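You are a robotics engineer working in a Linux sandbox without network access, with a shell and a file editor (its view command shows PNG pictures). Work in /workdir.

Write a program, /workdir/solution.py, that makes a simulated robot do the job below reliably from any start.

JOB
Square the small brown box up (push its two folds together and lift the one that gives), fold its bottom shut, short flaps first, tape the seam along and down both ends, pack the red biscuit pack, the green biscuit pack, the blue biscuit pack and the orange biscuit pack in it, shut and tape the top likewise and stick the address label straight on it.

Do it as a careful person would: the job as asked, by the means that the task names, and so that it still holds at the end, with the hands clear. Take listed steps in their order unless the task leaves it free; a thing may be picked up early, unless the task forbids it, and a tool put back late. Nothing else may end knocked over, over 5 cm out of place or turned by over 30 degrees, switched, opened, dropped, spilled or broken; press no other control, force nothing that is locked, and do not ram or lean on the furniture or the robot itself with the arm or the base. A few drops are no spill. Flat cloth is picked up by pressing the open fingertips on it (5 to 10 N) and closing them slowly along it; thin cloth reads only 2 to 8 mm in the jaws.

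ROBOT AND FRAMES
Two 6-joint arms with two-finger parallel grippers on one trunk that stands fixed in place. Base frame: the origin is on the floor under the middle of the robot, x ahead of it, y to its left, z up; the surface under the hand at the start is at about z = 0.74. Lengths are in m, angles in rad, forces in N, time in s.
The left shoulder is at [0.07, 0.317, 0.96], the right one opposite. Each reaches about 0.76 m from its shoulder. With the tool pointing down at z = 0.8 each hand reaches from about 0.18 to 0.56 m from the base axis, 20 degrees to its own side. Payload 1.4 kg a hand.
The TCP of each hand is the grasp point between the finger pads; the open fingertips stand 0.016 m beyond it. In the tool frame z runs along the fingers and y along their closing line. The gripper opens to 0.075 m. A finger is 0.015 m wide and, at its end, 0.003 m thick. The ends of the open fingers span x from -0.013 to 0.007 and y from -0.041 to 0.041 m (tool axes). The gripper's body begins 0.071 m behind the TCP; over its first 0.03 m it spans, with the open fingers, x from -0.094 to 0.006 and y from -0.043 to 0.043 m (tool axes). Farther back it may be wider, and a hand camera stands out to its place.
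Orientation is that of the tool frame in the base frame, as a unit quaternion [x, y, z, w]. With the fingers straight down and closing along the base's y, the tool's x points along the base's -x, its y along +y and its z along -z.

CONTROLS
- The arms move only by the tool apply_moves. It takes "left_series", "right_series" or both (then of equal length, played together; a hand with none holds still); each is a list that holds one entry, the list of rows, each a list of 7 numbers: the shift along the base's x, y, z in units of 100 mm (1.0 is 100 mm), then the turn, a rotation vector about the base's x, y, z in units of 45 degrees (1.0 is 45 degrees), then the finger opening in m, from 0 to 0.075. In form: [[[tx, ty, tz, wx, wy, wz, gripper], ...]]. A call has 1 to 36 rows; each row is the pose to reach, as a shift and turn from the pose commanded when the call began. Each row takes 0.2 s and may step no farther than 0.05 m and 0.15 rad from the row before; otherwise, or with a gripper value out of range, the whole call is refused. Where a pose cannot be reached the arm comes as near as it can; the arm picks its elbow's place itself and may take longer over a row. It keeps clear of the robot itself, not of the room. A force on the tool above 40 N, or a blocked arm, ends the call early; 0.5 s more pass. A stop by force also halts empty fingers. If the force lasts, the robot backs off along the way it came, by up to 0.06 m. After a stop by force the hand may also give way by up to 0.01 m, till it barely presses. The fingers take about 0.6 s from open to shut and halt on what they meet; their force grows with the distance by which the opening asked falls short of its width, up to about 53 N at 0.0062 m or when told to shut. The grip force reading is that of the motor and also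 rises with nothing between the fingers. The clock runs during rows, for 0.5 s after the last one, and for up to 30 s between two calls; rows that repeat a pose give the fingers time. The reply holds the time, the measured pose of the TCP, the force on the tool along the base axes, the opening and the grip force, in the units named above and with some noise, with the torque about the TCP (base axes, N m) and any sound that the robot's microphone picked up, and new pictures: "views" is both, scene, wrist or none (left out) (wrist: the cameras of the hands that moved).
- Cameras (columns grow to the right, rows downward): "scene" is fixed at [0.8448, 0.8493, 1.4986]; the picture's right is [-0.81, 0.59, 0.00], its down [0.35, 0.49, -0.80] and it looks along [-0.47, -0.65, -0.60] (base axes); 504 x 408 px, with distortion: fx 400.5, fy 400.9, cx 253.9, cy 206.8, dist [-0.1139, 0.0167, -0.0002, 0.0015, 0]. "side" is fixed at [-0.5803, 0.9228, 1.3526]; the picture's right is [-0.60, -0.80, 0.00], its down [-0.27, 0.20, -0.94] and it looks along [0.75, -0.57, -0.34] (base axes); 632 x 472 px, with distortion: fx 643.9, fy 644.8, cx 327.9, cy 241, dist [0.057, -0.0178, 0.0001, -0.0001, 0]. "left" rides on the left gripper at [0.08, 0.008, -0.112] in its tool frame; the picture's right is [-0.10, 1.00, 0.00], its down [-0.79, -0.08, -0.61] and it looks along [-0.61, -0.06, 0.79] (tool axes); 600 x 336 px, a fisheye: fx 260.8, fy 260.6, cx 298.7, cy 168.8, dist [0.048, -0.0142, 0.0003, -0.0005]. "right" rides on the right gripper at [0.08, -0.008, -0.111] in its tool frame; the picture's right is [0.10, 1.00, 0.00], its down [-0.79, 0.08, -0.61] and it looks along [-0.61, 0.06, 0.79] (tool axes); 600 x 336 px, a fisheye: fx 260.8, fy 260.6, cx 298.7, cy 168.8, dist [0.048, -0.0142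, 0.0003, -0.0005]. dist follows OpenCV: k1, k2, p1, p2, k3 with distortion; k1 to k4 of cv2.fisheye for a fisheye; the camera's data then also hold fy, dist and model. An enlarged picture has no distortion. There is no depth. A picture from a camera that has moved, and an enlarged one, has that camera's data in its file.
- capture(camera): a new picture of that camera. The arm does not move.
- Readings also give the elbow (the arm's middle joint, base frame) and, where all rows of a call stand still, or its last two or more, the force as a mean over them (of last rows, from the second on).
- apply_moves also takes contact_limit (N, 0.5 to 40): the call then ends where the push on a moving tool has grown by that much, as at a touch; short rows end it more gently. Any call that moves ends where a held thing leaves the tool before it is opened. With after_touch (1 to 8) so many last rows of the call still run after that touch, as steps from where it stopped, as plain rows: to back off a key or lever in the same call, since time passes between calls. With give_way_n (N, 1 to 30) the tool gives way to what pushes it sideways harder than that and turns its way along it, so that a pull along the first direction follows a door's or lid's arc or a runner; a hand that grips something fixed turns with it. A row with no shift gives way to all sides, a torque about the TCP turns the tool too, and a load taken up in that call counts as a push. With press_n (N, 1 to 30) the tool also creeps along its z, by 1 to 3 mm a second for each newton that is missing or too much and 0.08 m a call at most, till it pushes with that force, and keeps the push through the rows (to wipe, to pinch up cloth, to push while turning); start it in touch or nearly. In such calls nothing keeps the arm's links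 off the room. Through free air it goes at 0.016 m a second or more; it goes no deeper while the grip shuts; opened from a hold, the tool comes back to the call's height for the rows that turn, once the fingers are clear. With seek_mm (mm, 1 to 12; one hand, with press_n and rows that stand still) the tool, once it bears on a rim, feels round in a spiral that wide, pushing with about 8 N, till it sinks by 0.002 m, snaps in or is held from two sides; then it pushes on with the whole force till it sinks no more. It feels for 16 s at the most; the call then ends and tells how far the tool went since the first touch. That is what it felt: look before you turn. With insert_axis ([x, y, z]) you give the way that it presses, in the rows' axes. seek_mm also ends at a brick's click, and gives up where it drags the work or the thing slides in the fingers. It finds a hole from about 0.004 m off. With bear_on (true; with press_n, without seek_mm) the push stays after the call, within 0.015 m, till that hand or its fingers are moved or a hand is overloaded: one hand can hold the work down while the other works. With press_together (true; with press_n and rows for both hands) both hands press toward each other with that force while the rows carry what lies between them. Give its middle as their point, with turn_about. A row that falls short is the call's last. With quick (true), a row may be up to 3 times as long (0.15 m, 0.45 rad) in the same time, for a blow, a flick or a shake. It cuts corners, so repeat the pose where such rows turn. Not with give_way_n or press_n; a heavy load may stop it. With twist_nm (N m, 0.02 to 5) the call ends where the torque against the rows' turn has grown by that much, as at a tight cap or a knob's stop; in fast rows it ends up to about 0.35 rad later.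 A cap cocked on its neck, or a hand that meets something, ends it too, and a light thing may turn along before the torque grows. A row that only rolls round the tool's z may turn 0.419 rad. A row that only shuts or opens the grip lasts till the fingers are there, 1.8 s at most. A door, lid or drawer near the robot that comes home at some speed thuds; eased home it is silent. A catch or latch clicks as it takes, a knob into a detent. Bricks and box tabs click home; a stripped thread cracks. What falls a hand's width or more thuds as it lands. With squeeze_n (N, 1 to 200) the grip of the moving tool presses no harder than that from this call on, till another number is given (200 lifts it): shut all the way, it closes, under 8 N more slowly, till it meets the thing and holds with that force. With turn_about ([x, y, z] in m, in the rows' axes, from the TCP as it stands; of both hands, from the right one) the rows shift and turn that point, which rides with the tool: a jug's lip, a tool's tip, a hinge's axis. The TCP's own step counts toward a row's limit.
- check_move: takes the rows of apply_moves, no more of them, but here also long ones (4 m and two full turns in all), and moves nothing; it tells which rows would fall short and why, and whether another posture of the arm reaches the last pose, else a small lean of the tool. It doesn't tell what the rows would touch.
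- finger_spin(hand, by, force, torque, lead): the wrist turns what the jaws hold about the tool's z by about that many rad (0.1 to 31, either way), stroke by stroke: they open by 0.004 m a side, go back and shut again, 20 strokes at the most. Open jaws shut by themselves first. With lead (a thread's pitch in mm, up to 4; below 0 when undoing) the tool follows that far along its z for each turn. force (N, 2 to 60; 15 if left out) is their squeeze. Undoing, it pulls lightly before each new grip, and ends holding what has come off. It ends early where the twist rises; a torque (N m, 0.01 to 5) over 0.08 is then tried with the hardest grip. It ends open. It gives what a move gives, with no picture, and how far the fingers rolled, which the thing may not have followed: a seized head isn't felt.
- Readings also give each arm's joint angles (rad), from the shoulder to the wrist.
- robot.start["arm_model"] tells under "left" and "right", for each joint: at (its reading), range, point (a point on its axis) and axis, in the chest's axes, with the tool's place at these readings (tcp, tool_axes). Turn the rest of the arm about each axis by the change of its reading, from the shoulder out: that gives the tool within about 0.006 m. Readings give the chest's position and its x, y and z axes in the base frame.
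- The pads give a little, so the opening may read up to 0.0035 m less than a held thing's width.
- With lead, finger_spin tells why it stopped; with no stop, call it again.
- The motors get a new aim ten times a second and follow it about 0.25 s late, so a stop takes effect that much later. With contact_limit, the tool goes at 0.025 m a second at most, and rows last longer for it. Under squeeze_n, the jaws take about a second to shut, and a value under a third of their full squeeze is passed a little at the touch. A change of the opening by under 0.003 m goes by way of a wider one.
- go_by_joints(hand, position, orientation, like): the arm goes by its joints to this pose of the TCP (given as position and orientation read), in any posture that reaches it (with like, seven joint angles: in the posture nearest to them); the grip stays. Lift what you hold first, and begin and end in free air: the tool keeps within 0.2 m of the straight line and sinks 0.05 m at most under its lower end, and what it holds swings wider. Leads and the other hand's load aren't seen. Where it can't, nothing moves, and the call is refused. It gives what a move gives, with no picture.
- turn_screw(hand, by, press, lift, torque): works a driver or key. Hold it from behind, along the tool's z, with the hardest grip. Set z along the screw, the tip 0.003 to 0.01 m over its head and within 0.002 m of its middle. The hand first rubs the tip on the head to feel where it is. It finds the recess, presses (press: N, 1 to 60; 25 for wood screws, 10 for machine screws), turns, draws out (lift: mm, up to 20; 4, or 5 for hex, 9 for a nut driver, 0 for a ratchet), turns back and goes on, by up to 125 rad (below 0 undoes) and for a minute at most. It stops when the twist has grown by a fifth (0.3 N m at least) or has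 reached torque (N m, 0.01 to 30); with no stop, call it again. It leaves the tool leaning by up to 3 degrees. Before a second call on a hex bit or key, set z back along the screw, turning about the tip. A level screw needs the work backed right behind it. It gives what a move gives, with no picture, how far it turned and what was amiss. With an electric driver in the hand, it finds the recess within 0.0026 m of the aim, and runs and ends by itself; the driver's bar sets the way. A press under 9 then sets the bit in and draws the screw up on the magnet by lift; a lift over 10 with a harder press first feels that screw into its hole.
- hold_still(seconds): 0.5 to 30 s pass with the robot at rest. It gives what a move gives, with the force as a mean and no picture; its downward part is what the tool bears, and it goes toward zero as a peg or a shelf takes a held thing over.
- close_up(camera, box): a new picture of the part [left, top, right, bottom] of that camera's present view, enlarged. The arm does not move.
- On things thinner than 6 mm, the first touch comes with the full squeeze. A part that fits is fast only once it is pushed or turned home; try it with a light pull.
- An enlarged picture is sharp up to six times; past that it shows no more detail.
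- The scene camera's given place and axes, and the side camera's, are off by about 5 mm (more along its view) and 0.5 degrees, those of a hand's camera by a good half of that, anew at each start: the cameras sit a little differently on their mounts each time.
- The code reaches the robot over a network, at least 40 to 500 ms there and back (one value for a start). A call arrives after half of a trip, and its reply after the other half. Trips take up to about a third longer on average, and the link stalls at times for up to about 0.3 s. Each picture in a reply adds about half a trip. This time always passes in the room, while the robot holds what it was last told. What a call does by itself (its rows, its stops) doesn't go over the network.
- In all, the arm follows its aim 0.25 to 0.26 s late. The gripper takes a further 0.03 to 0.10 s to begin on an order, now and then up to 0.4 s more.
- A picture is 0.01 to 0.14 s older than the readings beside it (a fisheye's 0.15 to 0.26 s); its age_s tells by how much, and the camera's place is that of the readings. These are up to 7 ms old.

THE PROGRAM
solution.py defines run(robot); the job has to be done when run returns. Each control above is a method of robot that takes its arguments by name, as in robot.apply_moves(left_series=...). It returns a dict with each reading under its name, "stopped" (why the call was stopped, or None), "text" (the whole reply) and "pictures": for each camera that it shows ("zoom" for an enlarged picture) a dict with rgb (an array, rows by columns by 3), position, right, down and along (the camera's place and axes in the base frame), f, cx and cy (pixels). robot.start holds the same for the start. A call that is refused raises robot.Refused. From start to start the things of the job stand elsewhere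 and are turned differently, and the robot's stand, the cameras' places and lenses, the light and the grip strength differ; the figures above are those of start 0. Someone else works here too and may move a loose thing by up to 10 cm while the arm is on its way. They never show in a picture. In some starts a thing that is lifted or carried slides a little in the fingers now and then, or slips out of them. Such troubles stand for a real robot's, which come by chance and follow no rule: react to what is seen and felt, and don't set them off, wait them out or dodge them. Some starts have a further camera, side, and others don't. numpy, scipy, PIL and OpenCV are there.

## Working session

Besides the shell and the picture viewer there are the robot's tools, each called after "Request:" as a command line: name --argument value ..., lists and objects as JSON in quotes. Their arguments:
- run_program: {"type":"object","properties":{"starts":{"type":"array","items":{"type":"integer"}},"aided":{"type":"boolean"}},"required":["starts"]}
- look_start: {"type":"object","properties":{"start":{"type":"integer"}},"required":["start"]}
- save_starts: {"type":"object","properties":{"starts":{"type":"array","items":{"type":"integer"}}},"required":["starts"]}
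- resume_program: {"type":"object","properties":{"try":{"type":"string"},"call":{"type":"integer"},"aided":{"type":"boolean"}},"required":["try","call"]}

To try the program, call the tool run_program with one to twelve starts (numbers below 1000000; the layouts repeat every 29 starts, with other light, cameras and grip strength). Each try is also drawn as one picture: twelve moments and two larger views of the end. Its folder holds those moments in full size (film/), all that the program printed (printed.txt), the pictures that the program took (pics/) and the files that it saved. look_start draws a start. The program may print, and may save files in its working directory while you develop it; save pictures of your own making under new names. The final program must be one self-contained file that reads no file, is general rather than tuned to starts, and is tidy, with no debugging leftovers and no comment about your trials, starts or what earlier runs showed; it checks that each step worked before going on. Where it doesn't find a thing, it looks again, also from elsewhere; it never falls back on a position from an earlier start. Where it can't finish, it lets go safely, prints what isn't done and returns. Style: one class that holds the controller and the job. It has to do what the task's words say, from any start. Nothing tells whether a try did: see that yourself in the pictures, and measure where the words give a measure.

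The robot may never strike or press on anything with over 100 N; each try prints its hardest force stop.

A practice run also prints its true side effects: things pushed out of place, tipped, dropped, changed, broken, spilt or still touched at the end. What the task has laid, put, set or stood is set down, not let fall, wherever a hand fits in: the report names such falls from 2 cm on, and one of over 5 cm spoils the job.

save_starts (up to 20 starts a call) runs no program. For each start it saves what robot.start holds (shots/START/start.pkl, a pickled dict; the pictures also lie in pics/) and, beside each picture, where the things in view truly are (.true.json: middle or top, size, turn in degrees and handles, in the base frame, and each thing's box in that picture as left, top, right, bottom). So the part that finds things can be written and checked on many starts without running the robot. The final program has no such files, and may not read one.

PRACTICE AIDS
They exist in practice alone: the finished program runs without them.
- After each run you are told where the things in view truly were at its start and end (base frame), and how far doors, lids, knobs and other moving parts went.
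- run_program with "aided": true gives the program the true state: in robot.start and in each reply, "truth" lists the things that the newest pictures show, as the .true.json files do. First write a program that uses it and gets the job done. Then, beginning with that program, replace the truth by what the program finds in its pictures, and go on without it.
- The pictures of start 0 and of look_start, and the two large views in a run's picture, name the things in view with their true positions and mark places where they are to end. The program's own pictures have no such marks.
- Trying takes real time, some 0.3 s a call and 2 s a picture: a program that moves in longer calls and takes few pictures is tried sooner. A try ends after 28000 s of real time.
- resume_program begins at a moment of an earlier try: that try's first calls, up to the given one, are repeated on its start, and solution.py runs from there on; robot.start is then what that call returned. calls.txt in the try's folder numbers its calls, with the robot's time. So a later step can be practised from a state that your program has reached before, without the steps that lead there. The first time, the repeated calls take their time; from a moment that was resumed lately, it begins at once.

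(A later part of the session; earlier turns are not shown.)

```bash
cd /workdir; cat src/70_tape.py
```

```text
    # ------------------------------------------------------------------ taping

    @staticmethod
    def gun_grasp(reverse):
        """The tool's pose in the gun's frame; the reversed grip is the one to tape with."""
        return (np.array([0.04, 0, -0.006]), aim(180, -12)) if reverse else (np.array([0.035, 0, -0.006]), aim(0, 15))

    def gun_margin(self, reverse, place, frame):
        """How far the arm's joints stay inside their ranges at this grip, or -1 if the hand has no room there."""
        q, margin = self.inverse(self.right, *self.carrying(SimpleNamespace(grasp=self.gun_grasp(reverse)), place, frame))
        return margin if self.room(self.body(self.right, q, 0.055), "gun") > -0.006 else -1

    def free_gun(self):
        """While no grip gets at the lying gun, draw it towards its stand with a fingertip on its hub."""
        def at(share, up, force=0):
            tip = hub + share * shift + up * UP
            return (*self.easy(self.right, *by_tip(aim(heading(tip - [0.06, -0.3, 0]), 20), tip)), 0,
                    force * (0.7 * unit(shift) - UP))

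        for _ in range(4):
            middle, frame = self.placed("gun")
            if max(self.gun_margin(reverse, middle, frame) for reverse in (False, True)) > 0:
                return
            hub, shift = middle + frame @ [0.131, 0.028, 0.025], (self.gun_stand()[0] - middle) * FLAT
            shift *= min(1, 0.07 / norm(shift))
            self.swing(self.right, *at(0, 0.09)[:3])
            self.go(self.right, at(0, 0.02), at(0, 0), at(0, -0.003, 8), at(1, -0.003, 8), at(1, 0), at(1, 0.09), step=0.01)
            self.expect("gun", middle + 0.8 * shift, heading(frame[:, 0]), spread=self.LOOSE)
            self.see("gun", ("scene", "right"))
        raise RuntimeError("cannot get at the gun")

    def grab_gun(self, reverse):
        """Take the lying gun by its handle."""
        right = self.right
        right.grasp = self.gun_grasp(reverse)

        def above():
            if self.gun_margin(reverse, *self.placed("gun")) < -0.05:
                raise RuntimeError("the gun lies out of this grip's way")
            p, axes = self.carrying(right, *self.placed("gun"))
            self.swing(right, *self.easy(right, p + 0.06 * UP, axes), 0.055)

        self.come_to("gun", ("scene", "right"), above)
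        self.close_on(right, "gun", 0.017, 0.03, 200)
        self.grasped(right, "gun", 4, np.array([0.1175, 0.0255, 0]))

    def put_gun(self, place, yaw):
        """Set the gun down on its side, from just over that place."""
        right = self.right
        self.go(right, *[self.carrying(right, place + height * UP, rz(yaw))
                         for height in (0.03, 0.015, 0.009, 0.005, 0.002, 0)], step=0.016)
        self.let_go(right, 0.055)
        self.go(right, self.easy(right, right.aim[0] + 0.08 * UP, right.aim[1]))
        self.expect("gun", place, yaw)
        self.see("gun", ("scene", "right"))

    def shift_gun(self, place, yaw, close):
        """Bring the lying gun to that place, with a grip that reaches both, if need be by way of its stand."""
        self.free_gun()
        right, (start, frame) = self.right, self.placed("gun")
        turn = wrap(yaw - heading(frame[:, 0]))
        if norm(place - start) < close and abs(turn) < 500 * close:
            return
        reverse = self.gun_margin(False, start, frame) < min(0.05, self.gun_margin(True, start, frame))
        if reverse and self.gun_margin(True, place, rz(yaw)) < 0 and abs(wrap(yaw - self.gun_stand()[1])) > 1:
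            self.shift_gun(*self.gun_stand(), 0.01)
            reverse = False
        self.grab_gun(reverse)
        start, frame = self.placed("gun")
        self.gun_home = self.gun_home or (start, heading(frame[:, 0]))
        self.go(right, self.carrying(right, start + 0.035 * UP, frame), step=0.015)
        self.swing(right, *self.carrying(right, place + 0.035 * UP, rz(yaw)), step=0.015, turn=4.6)
        self.check_grasp(right, "gun", ("scene", "right"))
        self.put_gun(place, yaw)

    def gun_stand(self):
        """Where the gun lies between the seams: across the arm, so that both grips reach it."""
        place = self.known["tape board"][:3] * FLAT + [-0.095, -0.083, 0.777]
        return place, np.clip(heading(place - [0.06, -0.3, 0]) + 97, 62, 85)

    def turn_gun(self):
        self.shift_gun(*self.gun_stand(), 0.03)

    def return_gun(self):
        for _ in range(2):
            self.shift_gun(*self.gun_home, 0.015)

    def gun_upright(self, place, steep, yaw):
        """The tool pose that puts the roller at place, with the handle's axis that steep."""
        return self.carrying(self.right, place, rz(yaw) @ ry(steep) @ rx(90), self.ROLLER)

    def fetch_gun(self):
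        right = self.right
        self.turn_gun()
        self.grab_gun(True)
        self.go(right, self.easy(right, right.aim[0] + 0.1 * UP, right.aim[1]), step=0.015)
        self.check_grasp(right, "gun", ("scene", "right"))
        self.swing(right, *self.gun_upright(np.array([0.5, self.spot[1] - 0.26, 0.9]), 75, -45), turn=4.6, step=0.025)
        self.check_grasp(right, "gun", ("scene", "right"))

    def roller(self):
        """The roller's middle: how far along the seam from its start, how high over the rim, how far aside."""
        x, y, z = (self.carried(self.right, self.ROLLER)[0] - self.rim) @ self.frame
        return np.array([y + 0.1135, z, x])

    def roll(self, along, height, steep, force=(0, 0), free=(1, 1, 1), close=1.0, tries=1):
        """Move the roller, and learn from how it misses along the free directions."""
        right, seam = self.right, self.frame[:, 1]
        for _ in range(tries):
            t, z, x = self.miss * free + [along, height, 0]
            p, axes = self.gun_upright(self.rim + self.frame @ [x, t - 0.1135, z], steep, heading(-seam))
            self.go(right, (p, axes, 0, force[0] * seam + force[1] * UP), step=0.006, turn=2.9)
            error = ([along, height, 0] - self.roller()) * free
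            if norm(error) > (0.02 if any(force) else 0.035):
                raise RuntimeError("the roller is stuck")
            self.miss = np.clip(self.miss + 0.7 * error, -0.025, 0.025)
            if np.abs(error).max() < close:
                break
        return self.roller()

    def step_aside(self):
        """Take the left hand off the seam and hold the box at its far edge."""
        away, seam = self.frame[:, 0], self.frame[:, 1]
        p, axes = by_tip(self.frame @ ry(40) @ aim(-90, 17), self.rim + 0.058 * away + 0.002 * UP)
        self.go(self.left, (None, self.frame @ aim(-90, 38), None, ZERO), (self.left.aim[0] + 0.04 * UP + 0.03 * seam,),
                (p + 0.04 * UP + 0.03 * seam + 0.02 * away, axes, 0))
        self.go(self.left, (p + 0.02 * UP,), (p,), (p, axes, 0, -14 * UP), step=0.012)

    def tape_seam(self):
        """Roll the tape up one end, along the seam and down the other end, and cut it there."""
        right, wall, top, still = self.right, (0, 1, 1), (1, 0, 1), (0, 0, 1)
        self.go(right, *[self.gun_upright(self.rim + self.frame @ [x, y, 0.008], 83, heading(-self.frame[:, 1]))
                         for x, y in ((-0.06, -0.175), (0, -0.162))])
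        if not self.check_grasp(right, "gun", ("scene", "left", "right")):
            raise RuntimeError("the gun has shifted in the hand")
        right.lever, self.miss = right.grasp[1].T @ (self.ROLLER - right.grasp[0]), ZERO
        self.heard = []
        self.roll(-0.035, -0.039, 87, close=0.004, tries=4)
        self.roll(-0.014, -0.04, 87, free=wall)
        start = self.roll(-0.012, -0.04, 87, (1.5, 0), wall, 0.004, 4)[0]
        for height in (-0.036, -0.026, -0.016, -0.006):
            self.roll(start, height, 87, (6, 0), wall)
        begun, self.heard = self.heard[-1:] == ["rip"], []
        self.roll(start, -0.002, 87, free=wall)
        self.roll(start - 0.004, 0.024, 87, close=0.006, tries=2)
        self.roll(start + 0.025, 0.024, 85, close=0.005, tries=3)
        self.roll(start + 0.032, 0.016, 85, free=top)
        level = self.roll(start + 0.034, 0.014, 85, (0, -1.5), top)[1]
        for along in (0.042, 0.05):
            self.roll(start + along, level, 85, (0, -6.5), top)
        self.roll(start + 0.052, level, 85, (0, -8), still)
        self.step_aside()
        press = 6.5
        for along, steep in ((0.08, 80), (0.11, 75), (0.14, 64), (0.17, 53), (0.2, 42), (0.228, 37)):
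            count = len(self.heard)
            self.roll(start + along, level, steep, (0, -press), top)
            if len(self.heard) == count:
                press = min(press + 2, 11)
                self.roll(start + along, level, steep, (0, -press), top)
        self.roll(start + 0.23, level, 37, free=top)
        end = start + 0.251
        self.roll(end + 0.008, level + 0.003, 37, close=0.006, tries=2)
        self.roll(end + 0.006, -0.008, 37, close=0.005, tries=3)
        self.roll(end, -0.009, 37, free=wall)
        end = self.roll(end - 0.002, -0.01, 37, (-1.5, 0), wall)[0]
        count = len(self.heard)
        for height in (-0.018, -0.028, -0.038):
            self.roll(end, height, 37, (-6, 0), wall)
        self.taped = begun and "snap" not in self.heard[:count + 1] and len(self.heard) > count
        for steep in (47, 55, 63):
            self.roll(end, -0.04, steep, (-5, 0), wall)
            if self.heard[-1:] == ["snap"]:
                break
        self.roll(end, -0.04, steep, free=still)
        self.roll(0.28, -0.038, steep, free=still)
        self.go(right, self.gun_upright(self.rim + self.frame @ [0, 0.157, 0.045], 67, heading(-self.frame[:, 1])))

    def stow_gun(self):
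        """Lay the held gun on its stand; an upright one is first lifted over the box."""
        right, (place, yaw) = self.right, self.gun_stand()
        if self.carried(right)[1][2, 0] < -0.5:
            rise = max(0, 0.04 - self.roller()[1])
            self.go(right, (right.aim[0] + rise * UP, None, None, ZERO),
                    self.gun_upright(np.array([0.46, self.spot[1] - 0.23, 0.95]), 75, -45))
        self.swing(right, *self.carrying(right, place + 0.1 * UP, rz(yaw)), turn=4.6, step=0.025)
        self.check_grasp(right, "gun", ("scene", "right"))
        self.put_gun(place, yaw)

    def seek_gun(self):
        self.expect("gun", self.known["gun"][:3] * FLAT + 0.774 * UP, spread=self.LOOSE)
        if not self.find(self.shots((*self.fixed, "left", "right"), self.known["gun"][:3], 0.35), "gun", 0.2, 180):
            raise RuntimeError("cannot find the gun")

    def seam_covered(self):
        """The seam must differ in colour from the card on both sides, wherever a fixed camera sees it from above."""
        points = self.rim + np.array([[(x, y, self.CARD) for x in (-0.011, 0.011, -0.052, 0.052)]
                                      for y in np.linspace(-0.095, 0.095, 9)]) @ self.frame.T
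        contrast = np.full(len(points), np.nan)
        for pose in (self.aside, self.watch):  # the left arm may hide the box in either
            self.swing(self.left, *pose(self.left))
            for shot in self.shots(self.fixed, self.rim, 0.16):
                camera, rgb = self.camera(shot), cv2.blur(shot["rgb"], (3, 3)) + 5.0
                if unit(camera[0] - self.rim)[2] > 0.4:
                    pixel = np.moveaxis(self.project(shot, camera, points), -1, 0)[::-1]
                    warmth = map_coordinates(np.log(rgb[..., 0] / rgb[..., 2]), pixel, order=1)
                    clear = map_coordinates(self.clear(shot), pixel, order=0).all(1)
                    found = warmth[:, :2].min(1) - warmth[:, 2:].mean(1)
                    contrast = np.fmax(contrast, np.where(clear, found, np.nan))
        return (contrast < 0.12).sum() < 2

    def is_sealed(self):
        self.review_flaps()
        return self.taped and self.seam_covered()

    def seal(self):
        """Fold the long flaps and tape them."""
        self.fold_longs()
        hold = self.left.aim
        self.attempt(self.fetch_gun, arms=[self.right])
        if norm(self.left.aim[0] - hold[0]) > 0.03:
            raise RuntimeError("the left hand has left the flaps")
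        self.go(self.left, hold)  # a stop of either arm takes the push off both
        self.tape_seam()
        self.stow_gun()
        self.go(self.left, (self.left.aim[0] + 0.05 * UP + 0.03 * self.frame[:, 0], None, None, ZERO))
        for arm in self.arms:
            self.swing(arm, *self.watch(arm))
        self.see_flaps([89] * 4, [1] * 4, True)
        if not (self.taped and self.seam_covered()):
            raise RuntimeError("the tape does not run from end to end")
```

```bash
cd /workdir; cat src/90_run.py; sleep 20; cat /tmp/m1.txt | cut -c1-200 | tail -60; pgrep -fa mock.py
```

```text
    # ------------------------------------------------------------------ the job

    def recover(self, arms):
        """Get these hands empty and clear, and note where a thing has slipped out of them."""
        self.call("hold_still", seconds=0.6)
        lost = [arm for arm in arms if arm.load and self.width(arm) < 0.01]
        for arm in lost:
            self.expect(arm.holds, self.carried(arm)[0])
            arm.load, arm.lever = None, ZERO
        if self.right.load:
            self.stow_gun()
        self.stand_back(arms)
        if any(arm is self.right for arm in lost):
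            self.seek_gun()
        if self.left.load:
            self.bring_near(self.left.holds, 1)

    def attempt(self, step, done=None, arms=None):
        """Do a step. After a mishap recover, look whether it is done all the same, and try again."""
        for tries in range(5):
            try:
                if tries:
                    self.recover(arms or self.arms)
                    if done and done():
                        return
                return step()
            except (RuntimeError, self.robot.Refused) as trouble:
                self.report(trouble)
        raise RuntimeError("giving up after five tries")

    def report(self, trouble):
        print("Trouble:", trouble)

    def tasks(self):
        """What is to be done, the step that does it, and the look that tells whether a second try is needed."""
        def shut(part):
            return [(f"fold the short {part} flaps", self.fold_shorts, self.review_flaps),
                    (f"shut and tape the {part}", self.seal, self.is_sealed)]

        return [("find the things", self.calibrate),
                ("square the box up", self.square, partial(self.has_become, "flat", "tube")),
                ("stand it on end", self.stand_up, partial(self.has_become, "tube", "standing")),
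                ("lay the tape gun ready", self.turn_gun),
                *shut("bottom"),
                ("lay the box down", self.lay_down, partial(self.has_become, "shut", "lying")),
                ("set it upright", self.set_upright, partial(self.has_become, "lying", "upright")),
                *[(f"pack the {place[0]} pack", partial(self.pack, *place), partial(self.stays_packed, place[0]))
                  for place in zip(self.PACKS, (True, True, False, False), (1, -1, 1, -1))],
                *shut("top"),
                ("put the tape gun back", self.return_gun),
                ("turn the box for the label", partial(self.turn_box, 85, 0.06), self.review_flaps),
                ("stick the label on", self.label, self.is_labelled),
                ("press the label on", self.press_label)]

    def run(self):
        tasks = self.tasks()
        try:
            while tasks:
                self.attempt(*tasks[0][1:])
                tasks.pop(0)
        except RuntimeError:
            print("Not done:", "; ".join(task[0] for task in tasks))
            with suppress(RuntimeError, self.robot.Refused):
                self.recover(self.arms)
            with suppress(RuntimeError, self.robot.Refused):
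                if self.gun_home:
                    self.return_gun()
                self.stand_back()


def run(robot):
    Packer(robot).run()
18717 timeout 250 python3 mock.py 0 1 2 3 4 5 6 7 8
```

```bash
cd /workdir; nproc; (timeout 100 python3 -u mock.py 0 > /tmp/m2.txt 2>&1 &) ; (timeout 100 python3 -u mock.py 5 > /tmp/m3.txt 2>&1 &); sleep 60; cut -c1-200 /tmp/m1.txt | tail -70; echo ---; cut -c1-200 /tmp/m2.txt | tail -30; echo ---; cut -c1-200 /tmp/m3.txt | tail -30
```

```text
2
---
9 above:1534 l lean x1 0:-9
10 above:1534 l lean x1 0:-5
11 above:1534 l lean x1 0:-5
---
1 clamp_folds:927 l blue x1 5:-5
1 clamp_folds:934 l blue x1 5:-5
1 square:952 l blue x1 5:-5
1 square:964 l blue x1 5:-5
1 square:968 l blue x1 5:-2
1 square:969 l blue x1 5:3
9 above:1534 l lean x1 5:-9
10 above:1534 l lean x1 5:-9
```

```bash
cd /workdir; cut -c1-200 /tmp/m1.txt | tail -70; pgrep -fa mock.py; sed -n 1,200p mock.py | head -120
```

```text
1 drag:889 r lean x2 6:-16 2:-10
1 drag:890 r lean x2 6:-16 2:-10
1 drag:891 r lean x2 6:-15 2:-9
1 clamp_folds:927 l red x1 2:4
1 clamp_folds:934 l red x1 2:4
1 square:952 l red x1 2:4
1 square:964 l red x1 2:4
1 square:968 l red x1 2:4
1 clamp_folds:927 l green x2 4:-5 7:2
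1 clamp_folds:934 l green x2 4:-5 7:2
1 square:952 l green x2 4:-5 7:2
1 square:964 l green x2 4:-5 7:2
1 square:968 l green x2 4:-2 7:2
1 square:969 l green x1 4:3
1 clamp_folds:927 l blue x1 5:-5
1 clamp_folds:934 l blue x1 5:-5
1 square:952 l blue x1 5:-5
1 square:964 l blue x1 5:-5
1 square:968 l blue x1 5:-2
1 square:969 l blue x1 5:3
1 come_to:710 r lean x1 6:-4
2 tip:1015 l lean x1 4:-4
5 pinch_far:1190 l lean x1 4:-4
7 tip:1013 r gun x1 7:-0
7 tip:1014 r gun x1 7:2
9 above:1534 l lean x8 0:-9 5:-9 1:-7 6:-7
9 above:1534 l leaflet x1 2:-18
9 close_on:756 l leaflet x1 2:-34
9 close_on:758 l leaflet x1 2:-6
10 above:1534 l lean x8 5:-9 7:-9 8:-9 4:-7
11 above:1534 l lean x8 1:-9 7:-9 4:-8 6:-7
11 close_on:756 l leaflet x1 2:-1
11 close_on:758 l leaflet x1 2:-1
13 fold_near:1212 l lean x1 4:-3
13 tow:1176 l lean x1 4:-3
"""dry run: perfect tracking, stubbed vision, clearance checks. usage: mock.py start..."""
import sys,os,shutil
from ds import *
os.makedirs('/tmp/mock',exist_ok=True);os.chdir('/tmp/mock')
class Rob(FakeRobot):
    class Refused(Exception):pass
def sdf(P,solid):
    m,A,size=solid;_,Nn,D=Packer.prism(size);return ((P[:,:3]-m)@A@Nn.T-D).max(1)-P[:,3]
class Mock(Packer):
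    def __init__(s,n):
        s.T=full_truth(n);s.t=0;s.warn={};s.held=None;s.q={};s.calls=0;s.pics=0
        s.K=truth_known(s.T);super().__init__(Rob(n))
    def joints(s,a):return s.q.get(a.name,super().joints(a))
    def width(s,a):
        f=[f.name for f in traceback.extract_stack()]
        return .05 if 'pack' in f else .022 if any('gun' in x or x=='tape_seam' for x in f) else .0004 if 'take_label' in f else .003
    def call(s,control,**k):
        s.calls+=1;s.t+=.7
        for a in s.arms:
            ser=k.get(a.name+'_series')
            if ser:n=len(ser[0]);assert 1<=n<=36
        if control=='apply_moves':s.t+=.2*n
        s.reply=dict(s.reply,stopped=None,text='rip');s.heard.append('rip');return s.reply
    def sync(s,a,p,R):
        q0=s.joints(a);super().sync(a,p,R);q=s.inverse(a,p,R)[0]
        for x in np.linspace(q0,q,8):s.q[a.name]=x;s.check(a,.075)
    def command(s,a,p,R,g,F):
        E=s.easy(a,p,R,.02);ln=norm(turn_of(E[1]@R.T));s.q[a.name],m=s.inverse(a,*E)
        if ln>3:s.note(a,'lean',-ln/1000)
        e=norm(s.forward(a,s.q[a.name],s.known)[0]-p)
        if m<0.01:s.note(a,'margin j%d'%(np.argmin(np.minimum(s.q[a.name]-s.LOW,s.HIGH-s.q[a.name]))+1),m)
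        if e>.003:s.note(a,'reach',-e)
        s.check(a,g);return super().command(a,p,R,g,F)
    def note(s,a,what,v):
        st=[f for f in traceback.extract_stack() if f.filename.endswith('packer.py') and f.name not in('move','go','both','swing','<lambda>','<listcomp>','sync')]
        key=(s.stage,f'{st[-1].name}:{st[-1].lineno}',a.name[0],what);s.warn[key]=min(v,s.warn.get(key,9))
    def check(s,a,g):
        B=s.body(a,s.joints(a),g);o=s.arms[a.side>0];O=s.body(o,s.joints(o),o.aim[2])
        d=(norm(B[:,None,:3]-O[None,:,:3])-B[:,None,3]-O[None,:,3]).min()
        if d<.012:s.note(a,'arms',d)
        d=(B[:,1]-B[:,3]).min()-(s.K['tape board'][1]-.25)
        if d<.03:s.note(a,'wall',d)
        d=(B[:,2]-B[:,3])[B[:,0]>.24].min(initial=9)-.74
        if d<-.012:s.note(a,'table',d)
        d=np.maximum(np.maximum(.61+.4*(B[:,2]-.74)-B[:,0],abs(B[:,1]-.1)-.27)-B[:,3],B[:,2]-B[:,3]-1.005).min()
        if d<0:s.note(a,'leaflet',d)
        H=B[:-30];d=(np.maximum(H[:,0]-.13,H[:,2]-.89)-H[:,3]).min()
        if d<0:s.note(a,'slab',d)
        tips=norm(B[:,:3]-s.pose(a)[0])<.06
        for n in s.things:
            if 'board' in n or n=='label':continue
            if n==s.held and a.load:
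                P=s.outline([(s.carried(a)[0]+s.carried(a)[1]@np.array(p[0]),s.carried(a)[1],p[1]) for p in s.SHAPES[n]])[0];P=np.c_[P,0*P[:,0]]
                for m in s.things:
                    if m!=n and m!='label':
                        d=min(sdf(P,x).min() for x in s.solids(m,s.known))
                        if d<(.004 if 'board' not in m else -.004):s.note(a,f'held {n}/{m}',d)
                d=(norm(P[:,None,:3]-O[None,:,:3])-O[None,:,3]).min()
                if d<.01:s.note(a,f'held {n}/arm',d)
                if P[:,1].min()<s.K['tape board'][1]-.23:s.note(a,f'held {n}/wall',P[:,1].min()-s.K['tape board'][1]+.25)
                continue
            if n==s.held or n=='box' and (s.name in s.BOXBUSY or 'fold_longs' in [f.name for f in traceback.extract_stack()]):continue
            d=min(sdf(B[~tips] if n=='box' or n in s.name or n in s.PACKS and s.name=='pack' or n=='feeder' and s.name=='label' else B,x).min() for x in s.solids(n,s.known))
            if d<.004:s.note(a,n,d)
    BOXBUSY='slide square stand_up fold_shorts fold_longs turn_box lay_down set_upright'
    def grasped(s,a,n,*k):s.held=n;super().grasped(a,n,*k)
    def let_go(s,a,o):
        m,f=s.carried(a);s.expect(s.held,m,0,f);s.held=None;super().let_go(a,o)
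    def shots(s,c,*a,**k):s.t+=1+.5*len(c);s.pics+=len(c);return []
    def fit(s,*a):return .9
    def find(s,shots,name,*a):
        if s.stage==0:
            k=s.K[name].copy()
            if name=='box':k[4]=0
            s.known[name]=k
        return .9
    def seam_covered(s):return True
    def attempt(s,st,*a,**k):st()
    def opened(s,*a):return True
    def pose(s,a):
        p,R=super().pose(a)
        return (p+.02*EY if a.side<0 and sys._getframe(1).f_code.co_name=='clamp_folds' and sys._getframe(1).f_lineno in SPARE else p),R
    def slide_back(s):
        if s.stage in SHOVE:s.known['box'][[0,1,3]]+=SHOVE[s.stage]
        return super().slide_back()
SPARE=[i+1 for i,l in enumerate(open('/workdir/packer.py')) if 'spare = ' in l]
SHOVE=eval(os.environ.get('SHOVE','{}'))
seen={}
for n in map(int,sys.argv[1:]):
    m=Mock(n)
    try:
        for m.stage,(_,st,*_) in enumerate(m.tasks()):m.name=getattr(st,'func',st).__name__;st()
    except Exception:traceback.print_exc(-3)
    for k,v in m.warn.items():seen.setdefault(k,[]).append(f'{n}:{v*(57 if "margin" in k[3] else 1000):.0f}')
for k in sorted(seen,key=lambda k:k[0]):
    if not(k[3]=='gun' and k[1][:6] in('grab_g','let_go','close_') or 8<=k[0]<=11 and 'box' in k[3] or k[1][:4]=='roll' and k[3].startswith('held gun/b')):
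        v=sorted(seen[k],key=lambda x:float(x.split(':')[1]));print(*k,f'x{len(v)}',' '.join(v[:4]))
```

```bash
cd /workdir; pkill -f mock.py; cp packer.py solution.py; cp packer.py packer_078.py; ls runs | sed 's/.*_start//' | sort -n | uniq | tr '\n' ' '; grep -nE "open\(|pickle|import os|print\(" solution.py
```

```text
0 1 2 3 4 5 6 7 8 9 10 11 12 13 14 15 16 17 18 19 20 21 22 23 24 25 26 27 28 29 30 31 32 33 34 35 36 37 38 39 40 41 42 43 44 45 46 47 58 59 60 61 62 63 64 65 66 67 68 69 70 71 72 73 74 75 76 91 1727:            print("Not done: the label is on the box, but not straight.")
1760:        print("Trouble:", trouble)
1790:            print("Not done:", "; ".join(task[0] for task in tasks))
```

Request:
run_program --starts '[110,114,116,118,119,121,123,125,127,129,132,134]' --aided false

```text
start 110: the program ran to its end; ended at 1536 s after 890 calls; force stops 0; side effects: none; picture: runs/078_start110/film.png
truly, at the start (base frame, m): small brown box middle [0.403, 0.146, 0.742], turned -99.0 degrees; red biscuit pack middle [0.469, 0.445, 0.767], turned 166.0 degrees; small brown box inside top [0.362, 0.152, 0.818], turned -99.0 degrees; green biscuit pack middle [0.485, 0.539, 0.767], turned 169.0 degrees; blue biscuit pack middle [0.327, 0.469, 0.767], turned 172.0 degrees; orange biscuit pack middle [0.343, 0.564, 0.767], turned 175.0 degrees; address label middle [0.431, -0.384, 0.823], turned -91.0 degrees; label feeder middle [0.457, -0.384, 0.785], turned -91.0 degrees; tape board middle [0.387, -0.303, 0.744], turned -91.0 degrees; red tape gun middle [0.387, -0.221, 0.777], turned 4.0 degrees; pack board middle [0.406, 0.504, 0.744], turned 80.0 degrees; small brown box left bottom flap middle [0.328, 0.194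, 0.748], turned to 0.0 degrees (shut 90.0, open 0.0); small brown box left wall middle [0.409, 0.18, 0.748], turned to 2.0 degrees (shut 90.0, open 0.0); small brown box front bottom flap middle [0.318, 0.16, 0.742], turned to 0.0 degrees (shut 90.0, open 0.0); small brown box right wall middle [0.373, -0.037, 0.744], turned to 2.0 degrees (shut 90.0, open 0.0); small brown box right bottom flap middle [0.292, -0.024, 0.744], turned to -0.0 degrees (shut 90.0, open 0.0)
truly, at the end (base frame, m): small brown box middle [0.445, 0.108, 0.79], turned -5.0 degrees; red biscuit pack middle [0.385, 0.078, 0.766], turned 180.0 degrees; small brown box inside top [0.438, 0.032, 0.748], turned -5.0 degrees; green biscuit pack middle [0.493, 0.07, 0.766], turned 171.0 degrees; blue biscuit pack middle [0.382, 0.015, 0.766], turned 175.0 degrees; orange biscuit pack middle [0.49, 0.007, 0.766], turned 177.0 degrees; address label middle [0.432, -0.384, 0.823], turned -91.0 degrees; red tape gun middle [0.377, -0.23, 0.777], turned 3.0 degrees; tape board middle [0.387, -0.303, 0.744], turned -91.0 degrees; small brown box left top flap middle [0.366, 0.039, 0.834], turned to 89.9 degrees (shut 90.0, open 0.0); small brown box front top flap middle [0.441, 0.07, 0.838], turned to 90.2 degrees (shut 90.0, open 0.0); small brown box left wall middle [0.327, 0.042, 0.79], turned to 89.0 degrees (shut 90.0, open 0.0); label feeder middle [0.458, -0.384, 0.785], turned -91.0 degrees; small brown box back wall middle [0.433, -0.045, 0.79], turned to 91.0 degrees (shut 90.0, open 0.0); small brown box back top flap middle [0.437, -0.007, 0.838], turned to 89.9 degrees (shut 90.0, open 0.0); small brown box left bottom flap middle [0.366, 0.039, 0.745], turned to 89.7 degrees (shut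 90.0, open 0.0)
truly, parts that move: small brown box left bottom flap turns from 90 (shut) to 0 (open) degrees: 0 at the start, 0 to 122.8 on the way, 89.7 at the end; small brown box left wall turns from 90 (shut) to 0 (open) degrees: 2 at the start, 2 to 135 on the way, 89 at the end; small brown box front bottom flap turns from 90 (shut) to 0 (open) degrees: 0 at the start, -0.7 to 90.3 on the way, 90 at the end; small brown box right wall turns from 90 (shut) to 0 (open) degrees: 2 at the start, 2 to 135 on the way, 89 at the end; small brown box right bottom flap turns from 90 (shut) to 0 (open) degrees: -0 at the start, -0 to 127.6 on the way, 89.7 at the end; small brown box back wall turns from 90 (shut) to 0 (open) degrees: 178 at the start, 45 to 178 on the way, 91 at the end; small brown box back bottom flap turns from 90 (shut) to 0 (open) degrees: 0 at the start, -1.5 to 90.3 on the way, 90 at the end; small brown box back top flap turns from 90 (shut) to 0 (open) degrees: 0 at the start, -1.7 to 90.3 on the way, 89.9 at the end
Trouble: cannot calibrate the right arm
Trouble: cannot calibrate the right arm
Trouble: cannot find the box
Trouble: the label is not on the box

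start 114: the program ran to its end; ended at 1268 s after 631 calls; force stops 0; side effects: none; picture: runs/078_start114/film.png
truly, at the start (base frame, m): small brown box middle [0.434, 0.177, 0.742], turned -102.0 degrees; red biscuit pack middle [0.422, 0.614, 0.767], turned -82.0 degrees; small brown box inside top [0.393, 0.186, 0.818], turned -102.0 degrees; green biscuit pack middle [0.328, 0.593, 0.767], turned -79.0 degrees; blue biscuit pack middle [0.452, 0.473, 0.767], turned -76.0 degrees; orange biscuit pack middle [0.358, 0.453, 0.767], turned -73.0 degrees; address label middle [0.525, -0.385, 0.823], turned -90.0 degrees; small brown box back bottom flap middle [0.317, 0.049, 0.751], turned to 0.0 degrees (shut 90.0, open 0.0); small brown box right bottom flap middle [0.314, 0.014, 0.744], turned to -0.0 degrees (shut 90.0, open 0.0); small brown box left bottom flap middle [0.361, 0.229, 0.748], turned to 0.0 degrees (shut 90.0, open 0.0); small brown box back wall middle [0.402, 0.031, 0.751], turned to 178.0 degrees (shut 90.0, open 0.0); small brown box front bottom flap middle [0.349, 0.195, 0.742], turned to 0.0 degrees (shut 90.0, open 0.0); small brown box left wall middle [0.441, 0.211, 0.748], turned to 2.0 degrees (shut 90.0, open 0.0); pack board middle [0.39, 0.533, 0.744], turned -168.0 degrees; small brown box back top flap middle [0.486, 0.012, 0.751], turned to 0.0 degrees (shut 90.0, open 0.0); small brown box left top flap middle [0.522, 0.194, 0.748], turned to 0.0 degrees (shut 90.0, open 0.0)
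truly, at the end (base frame, m): small brown box middle [0.443, 0.117, 0.79], turned -5.0 degrees; red biscuit pack middle [0.382, 0.085, 0.766], turned -2.0 degrees; small brown box inside top [0.436, 0.041, 0.748], turned -5.0 degrees; green biscuit pack middle [0.49, 0.08, 0.766], turned 168.0 degrees; blue biscuit pack middle [0.377, 0.023, 0.766], turned -6.0 degrees; orange biscuit pack middle [0.485, 0.014, 0.766], turned -4.0 degrees; address label middle [0.437, 0.013, 0.84], turned -95.0 degrees; small brown box left top flap middle [0.364, 0.047, 0.834], turned to 89.9 degrees (shut 90.0, open 0.0); small brown box front top flap middle [0.439, 0.079, 0.838], turned to 90.2 degrees (shut 90.0, open 0.0); small brown box left wall middle [0.326, 0.05, 0.79], turned to 89.0 degrees (shut 90.0, open 0.0); red tape gun middle [0.473, -0.22, 0.777], turned 6.0 degrees; tape board middle [0.481, -0.305, 0.744], turned -90.0 degrees; small brown box back wall middle [0.431, -0.036, 0.79], turned to 91.0 degrees (shut 90.0, open 0.0); small brown box back top flap middle [0.435, 0.002, 0.838], turned to 89.8 degrees (shut 90.0, open 0.0); small brown box left bottom flap middle [0.364, 0.047, 0.745], turned to 89.7 degrees (shut 90.0, open 0.0); small brown box front bottom flap middle [0.439, 0.079, 0.742], turned to 90.0 degrees (shut 90.0, open 0.0)
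truly, parts that move: small brown box back bottom flap turns from 90 (shut) to 0 (open) degrees: 0 at the start, -0.1 to 90.3 on the way, 90 at the end; small brown box right bottom flap turns from 90 (shut) to 0 (open) degrees: -0 at the start, -0 to 117.7 on the way, 89.7 at the end; small brown box left bottom flap turns from 90 (shut) to 0 (open) degrees: 0 at the start, 0 to 118.4 on the way, 89.7 at the end; small brown box back wall turns from 90 (shut) to 0 (open) degrees: 178 at the start, 45 to 178 on the way, 91 at the end; small brown box front bottom flap turns from 90 (shut) to 0 (open) degrees: 0 at the start, -0.2 to 90.3 on the way, 90 at the end; small brown box left wall turns from 90 (shut) to 0 (open) degrees: 2 at the start, 2 to 135 on the way, 89 at the end; small brown box back top flap turns from 90 (shut) to 0 (open) degrees: 0 at the start, -1.1 to 90.3 on the way, 89.8 at the end; small brown box left top flap turns from 90 (shut) to 0 (open) degrees: 0 at the start, 0 to 115.7 on the way, 89.9 at the end

start 116: the program ran to its end; ended at 1217 s after 686 calls; force stops 0; side effects: none; picture: runs/078_start116/film.png
truly, at the start (base frame, m): small brown box middle [0.543, 0.14, 0.742], turned 178.0 degrees; red biscuit pack middle [0.498, 0.402, 0.767], turned 148.0 degrees; small brown box inside top [0.544, 0.182, 0.818], turned 178.0 degrees; green biscuit pack middle [0.542, 0.487, 0.767], turned 151.0 degrees; blue biscuit pack middle [0.37, 0.467, 0.767], turned 154.0 degrees; orange biscuit pack middle [0.413, 0.553, 0.767], turned 157.0 degrees; address label middle [0.495, -0.437, 0.823], turned -89.0 degrees; small brown box right top flap middle [0.356, 0.063, 0.744], turned to -0.0 degrees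 (shut 90.0, open 0.0); small brown box back top flap middle [0.391, 0.058, 0.751], turned to 0.0 degrees (shut 90.0, open 0.0); small brown box right wall middle [0.358, 0.145, 0.744], turned to 2.0 degrees (shut 90.0, open 0.0); small brown box back wall middle [0.393, 0.144, 0.751], turned to 178.0 degrees (shut 90.0, open 0.0); small brown box right bottom flap middle [0.36, 0.228, 0.744], turned to -0.0 degrees (shut 90.0, open 0.0); small brown box back bottom flap middle [0.395, 0.231, 0.751], turned to 0.0 degrees (shut 90.0, open 0.0); small brown box front top flap middle [0.54, 0.054, 0.742], turned to 0.0 degrees (shut 90.0, open 0.0); pack board middle [0.456, 0.477, 0.744], turned 63.0 degrees; small brown box left top flap middle [0.576, 0.057, 0.748], turned to 0.0 degrees (shut 90.0, open 0.0)
truly, at the end (base frame, m): small brown box middle [0.446, 0.094, 0.79], turned -6.0 degrees; red biscuit pack middle [0.384, 0.064, 0.766], turned 178.0 degrees; green biscuit pack middle [0.49, 0.054, 0.766], turned 170.0 degrees; blue biscuit pack middle [0.381, 0.003, 0.766], turned 173.0 degrees; orange biscuit pack middle [0.482, -0.009, 0.766], turned 175.0 degrees; address label middle [0.44, -0.008, 0.84], turned -97.0 degrees; small brown box left top flap middle [0.364, 0.026, 0.834], turned to 89.9 degrees (shut 90.0, open 0.0); red tape gun middle [0.444, -0.276, 0.777], turned 6.0 degrees; small brown box front top flap middle [0.442, 0.056, 0.838], turned to 90.2 degrees (shut 90.0, open 0.0); small brown box left wall middle [0.326, 0.03, 0.79], turned to 90.0 degrees (shut 90.0, open 0.0); tape board middle [0.448, -0.359, 0.744], turned -89.0 degrees; small brown box back wall middle [0.429, -0.058, 0.79], turned to 90.0 degrees (shut 90.0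, open 0.0); small brown box back top flap middle [0.433, -0.02, 0.838], turned to 90.0 degrees (shut 90.0, open 0.0); small brown box left bottom flap middle [0.364, 0.026, 0.745], turned to 89.7 degrees (shut 90.0, open 0.0); small brown box front bottom flap middle [0.442, 0.056, 0.742], turned to 90.0 degrees (shut 90.0, open 0.0); label feeder middle [0.521, -0.437, 0.785], turned -89.0 degrees
truly, parts that move: small brown box right top flap turns from 90 (shut) to 0 (open) degrees: -0 at the start, -0.4 to 113.2 on the way, 89.9 at the end; small brown box back top flap turns from 90 (shut) to 0 (open) degrees: 0 at the start, -1.7 to 90.3 on the way, 90 at the end; small brown box right wall turns from 90 (shut) to 0 (open) degrees: 2 at the start, 2 to 135 on the way, 90 at the end; small brown box back wall turns from 90 (shut) to 0 (open) degrees: 178 at the start, 45 to 178 on the way, 90 at the end; small brown box right bottom flap turns from 90 (shut) to 0 (open) degrees: -0 at the start, -0.1 to 114.2 on the way, 89.7 at the end; small brown box back bottom flap turns from 90 (shut) to 0 (open) degrees: 0 at the start, -1.3 to 90.3 on the way, 90 at the end; small brown box front top flap turns from 90 (shut) to 0 (open) degrees: 0 at the start, -2.7 to 90.3 on the way, 90.2 at the end; small brown box left top flap turns from 90 (shut) to 0 (open) degrees: 0 at the start, 0 to 115.9 on the way, 89.9 at the end
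Trouble: stopped in row 5 (left hand): the held thing left the tool; the commanded pose is now the measured one

start 118: the program ran to its end; ended at 1383 s after 724 calls; force stops 0; side effects: none; picture: runs/078_start118/film.png
truly, at the start (base frame, m): small brown box middle [0.502, 0.15, 0.742], turned -76.0 degrees; red biscuit pack middle [0.532, 0.389, 0.767], turned 74.0 degrees; small brown box inside top [0.461, 0.14, 0.818], turned -76.0 degrees; green biscuit pack middle [0.626, 0.369, 0.767], turned 77.0 degrees; blue biscuit pack middle [0.562, 0.53, 0.767], turned 80.0 degrees; orange biscuit pack middle [0.656, 0.51, 0.767], turned 83.0 degrees; address label middle [0.549, -0.391, 0.823], turned -98.0 degrees; small brown box back bottom flap middle [0.453, -0.016, 0.751], turned to 0.0 degrees (shut 90.0, open 0.0); small brown box right bottom flap middle [0.465, -0.05, 0.744], turned to -0.0 degrees (shut 90.0, open 0.0); small brown box front bottom flap middle [0.418, 0.129, 0.742], turned to 0.0 degrees (shut 90.0, open 0.0); small brown box left bottom flap middle [0.414, 0.164, 0.748], turned to 0.0 degrees (shut 90.0, open 0.0); small brown box back wall middle [0.537, 0.004, 0.751], turned to 178.0 degrees (shut 90.0, open 0.0); small brown box left wall middle [0.494, 0.184, 0.748], turned to 2.0 degrees (shut 90.0, open 0.0); red tape gun middle [0.524, -0.225, 0.777], turned -3.0 degrees; small brown box back top flap middle [0.621, 0.024, 0.751], turned to 0.0 degrees (shut 90.0, open 0.0); small brown box right top flap middle [0.626, -0.011, 0.744], turned to -0.0 degrees (shut 90.0, open 0.0)
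truly, at the end (base frame, m): small brown box middle [0.437, 0.105, 0.79], turned -6.0 degrees; red biscuit pack middle [0.38, 0.075, 0.766], turned 179.0 degrees; small brown box inside top [0.43, 0.029, 0.748], turned -6.0 degrees; green biscuit pack middle [0.487, 0.064, 0.766], turned 168.0 degrees; blue biscuit pack middle [0.376, 0.013, 0.766], turned 173.0 degrees; orange biscuit pack middle [0.478, -0.001, 0.766], turned 175.0 degrees; address label middle [0.428, -0.002, 0.84], turned -97.0 degrees; small brown box left top flap middle [0.358, 0.037, 0.834], turned to 89.9 degrees (shut 90.0, open 0.0); small brown box front top flap middle [0.434, 0.067, 0.838], turned to 90.2 degrees (shut 90.0, open 0.0); small brown box left wall middle [0.32, 0.04, 0.79], turned to 88.5 degrees (shut 90.0, open 0.0); small brown box back wall middle [0.425, -0.048, 0.79], turned to 91.5 degrees (shut 90.0, open 0.0); small brown box back top flap middle [0.429, -0.01, 0.838], turned to 89.8 degrees (shut 90.0, open 0.0); small brown box left bottom flap middle [0.358, 0.037, 0.745], turned to 89.7 degrees (shut 90.0, open 0.0); tape board middle [0.515, -0.306, 0.744], turned -98.0 degrees; red tape gun middle [0.524, -0.227, 0.777], turned -3.0 degrees; small brown box front bottom flap middle [0.434, 0.067, 0.742], turned to 90.0 degrees (shut 90.0, open 0.0)
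truly, parts that move: small brown box back bottom flap turns from 90 (shut) to 0 (open) degrees: 0 at the start, -0.7 to 90.3 on the way, 90 at the end; small brown box right bottom flap turns from 90 (shut) to 0 (open) degrees: -0 at the start, -0 to 118.9 on the way, 89.7 at the end; small brown box front bottom flap turns from 90 (shut) to 0 (open) degrees: 0 at the start, -0.3 to 90.3 on the way, 90 at the end; small brown box left bottom flap turns from 90 (shut) to 0 (open) degrees: 0 at the start, 0 to 118.4 on the way, 89.7 at the end; small brown box back wall turns from 90 (shut) to 0 (open) degrees: 178 at the start, 45 to 178 on the way, 91.5 at the end; small brown box left wall turns from 90 (shut) to 0 (open) degrees: 2 at the start, 2 to 135 on the way, 88.5 at the end; small brown box back top flap turns from 90 (shut) to 0 (open) degrees: 0 at the start, -1.1 to 90.3 on the way, 89.8 at the end; small brown box right top flap turns from 90 (shut) to 0 (open) degrees: -0 at the start, -0 to 114.8 on the way, 89.9 at the end
Trouble: stopped in row 5 (left hand): the held thing left the tool; the commanded pose is now the measured one
Trouble: stopped in row 5 (left hand): the held thing left the tool; the commanded pose is now the measured one

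start 119: the program ran to its end; ended at 1101 s after 634 calls; force stops 0; side effects: none; picture: runs/078_start119/film.png
truly, at the start (base frame, m): small brown box middle [0.419, 0.136, 0.742], turned -91.0 degrees; red biscuit pack middle [0.389, 0.399, 0.767], turned 106.0 degrees; small brown box inside top [0.376, 0.136, 0.818], turned -91.0 degrees; green biscuit pack middle [0.478, 0.433, 0.767], turned 109.0 degrees; blue biscuit pack middle [0.338, 0.533, 0.767], turned 112.0 degrees; orange biscuit pack middle [0.427, 0.567, 0.767], turned 115.0 degrees; address label middle [0.5, -0.435, 0.823], turned -90.0 degrees; red tape gun middle [0.454, -0.273, 0.777], turned 5.0 degrees; tape board middle [0.455, -0.355, 0.744], turned -90.0 degrees; pack board middle [0.408, 0.483, 0.744], turned 21.0 degrees; label feeder middle [0.526, -0.435, 0.785], turned -90.0 degrees; small brown box left bottom flap middle [0.336, 0.171, 0.748], turned to 0.0 degrees (shut 90.0, open 0.0); small brown box left wall middle [0.419, 0.171, 0.748], turned to 2.0 degrees (shut 90.0, open 0.0); small brown box front bottom flap middle [0.332, 0.136, 0.742], turned to 0.1 degrees (shut 90.0, open 0.0); small brown box right bottom flap middle [0.334, -0.049, 0.744], turned to -0.0 degrees (shut 90.0, open 0.0); small brown box right wall middle [0.417, -0.05, 0.744], turned to 2.0 degrees (shut 90.0, open 0.0)
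truly, at the end (base frame, m): small brown box middle [0.448, 0.11, 0.79], turned -6.0 degrees; red biscuit pack middle [0.386, 0.077, 0.766], turned 179.0 degrees; small brown box inside top [0.44, 0.033, 0.748], turned -6.0 degrees; green biscuit pack middle [0.497, 0.07, 0.766], turned 173.0 degrees; blue biscuit pack middle [0.386, 0.017, 0.766], turned 173.0 degrees; orange biscuit pack middle [0.492, 0.006, 0.766], turned 176.0 degrees; address label middle [0.445, 0.007, 0.84], turned -96.0 degrees; small brown box left top flap middle [0.368, 0.041, 0.834], turned to 89.9 degrees (shut 90.0, open 0.0); red tape gun middle [0.451, -0.271, 0.777], turned 6.0 degrees; small brown box front top flap middle [0.444, 0.072, 0.838], turned to 90.2 degrees (shut 90.0, open 0.0); small brown box left wall middle [0.33, 0.044, 0.79], turned to 89.4 degrees (shut 90.0, open 0.0); tape board middle [0.455, -0.355, 0.744], turned -90.0 degrees; small brown box back wall middle [0.434, -0.044, 0.79], turned to 90.6 degrees (shut 90.0, open 0.0); small brown box back top flap middle [0.438, -0.006, 0.838], turned to 89.9 degrees (shut 90.0, open 0.0); small brown box left bottom flap middle [0.368, 0.041, 0.745], turned to 89.7 degrees (shut 90.0, open 0.0); pack board middle [0.408, 0.483, 0.744], turned 21.0 degrees
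truly, parts that move: small brown box left bottom flap turns from 90 (shut) to 0 (open) degrees: 0 at the start, 0 to 119.3 on the way, 89.7 at the end; small brown box left wall turns from 90 (shut) to 0 (open) degrees: 2 at the start, 2 to 135 on the way, 89.4 at the end; small brown box front bottom flap turns from 90 (shut) to 0 (open) degrees: 0.1 at the start, -1.3 to 90.3 on the way, 90 at the end; small brown box right bottom flap turns from 90 (shut) to 0 (open) degrees: -0 at the start, -0 to 116 on the way, 89.7 at the end; small brown box right wall turns from 90 (shut) to 0 (open) degrees: 2 at the start, 2 to 135 on the way, 89.4 at the end; small brown box back bottom flap turns from 90 (shut) to 0 (open) degrees: 0 at the start, -2 to 90.3 on the way, 90 at the end; small brown box back wall turns from 90 (shut) to 0 (open) degrees: 178 at the start, 45 to 178 on the way, 90.6 at the end; small brown box back top flap turns from 90 (shut) to 0 (open) degrees: 0 at the start, -2.3 to 90.3 on the way, 89.9 at the end

start 121: the program ran to its end; ended at 1342 s after 531 calls; force stops 20, the hardest at 40 N; side effects: none; picture: runs/078_start121/film.png
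truly, at the start (base frame, m): small brown box middle [0.484, 0.071, 0.742], turned -90.0 degrees; red biscuit pack middle [0.591, 0.376, 0.767], turned -167.0 degrees; small brown box inside top [0.442, 0.071, 0.818], turned -90.0 degrees; green biscuit pack middle [0.562, 0.468, 0.767], turned -164.0 degrees; blue biscuit pack middle [0.454, 0.332, 0.767], turned -161.0 degrees; orange biscuit pack middle [0.425, 0.423, 0.767], turned -158.0 degrees; address label middle [0.55, -0.439, 0.823], turned -93.0 degrees; tape board middle [0.509, -0.357, 0.744], turned -93.0 degrees; red tape gun middle [0.511, -0.275, 0.777], turned 2.0 degrees; label feeder middle [0.576, -0.44, 0.785], turned -93.0 degrees; small brown box left bottom flap middle [0.402, 0.106, 0.748], turned to 0.0 degrees (shut 90.0, open 0.0); pack board middle [0.508, 0.4, 0.744], turned 108.0 degrees; small brown box right bottom flap middle [0.403, -0.115, 0.744], turned to -0.0 degrees (shut 90.0, open 0.0); small brown box front bottom flap middle [0.398, 0.07, 0.742], turned to 0.0 degrees (shut 90.0, open 0.0); small brown box left wall middle [0.484, 0.106, 0.748], turned to 2.0 degrees (shut 90.0, open 0.0); small brown box back bottom flap middle [0.399, -0.079, 0.751], turned to 0.0 degrees (shut 90.0, open 0.0)
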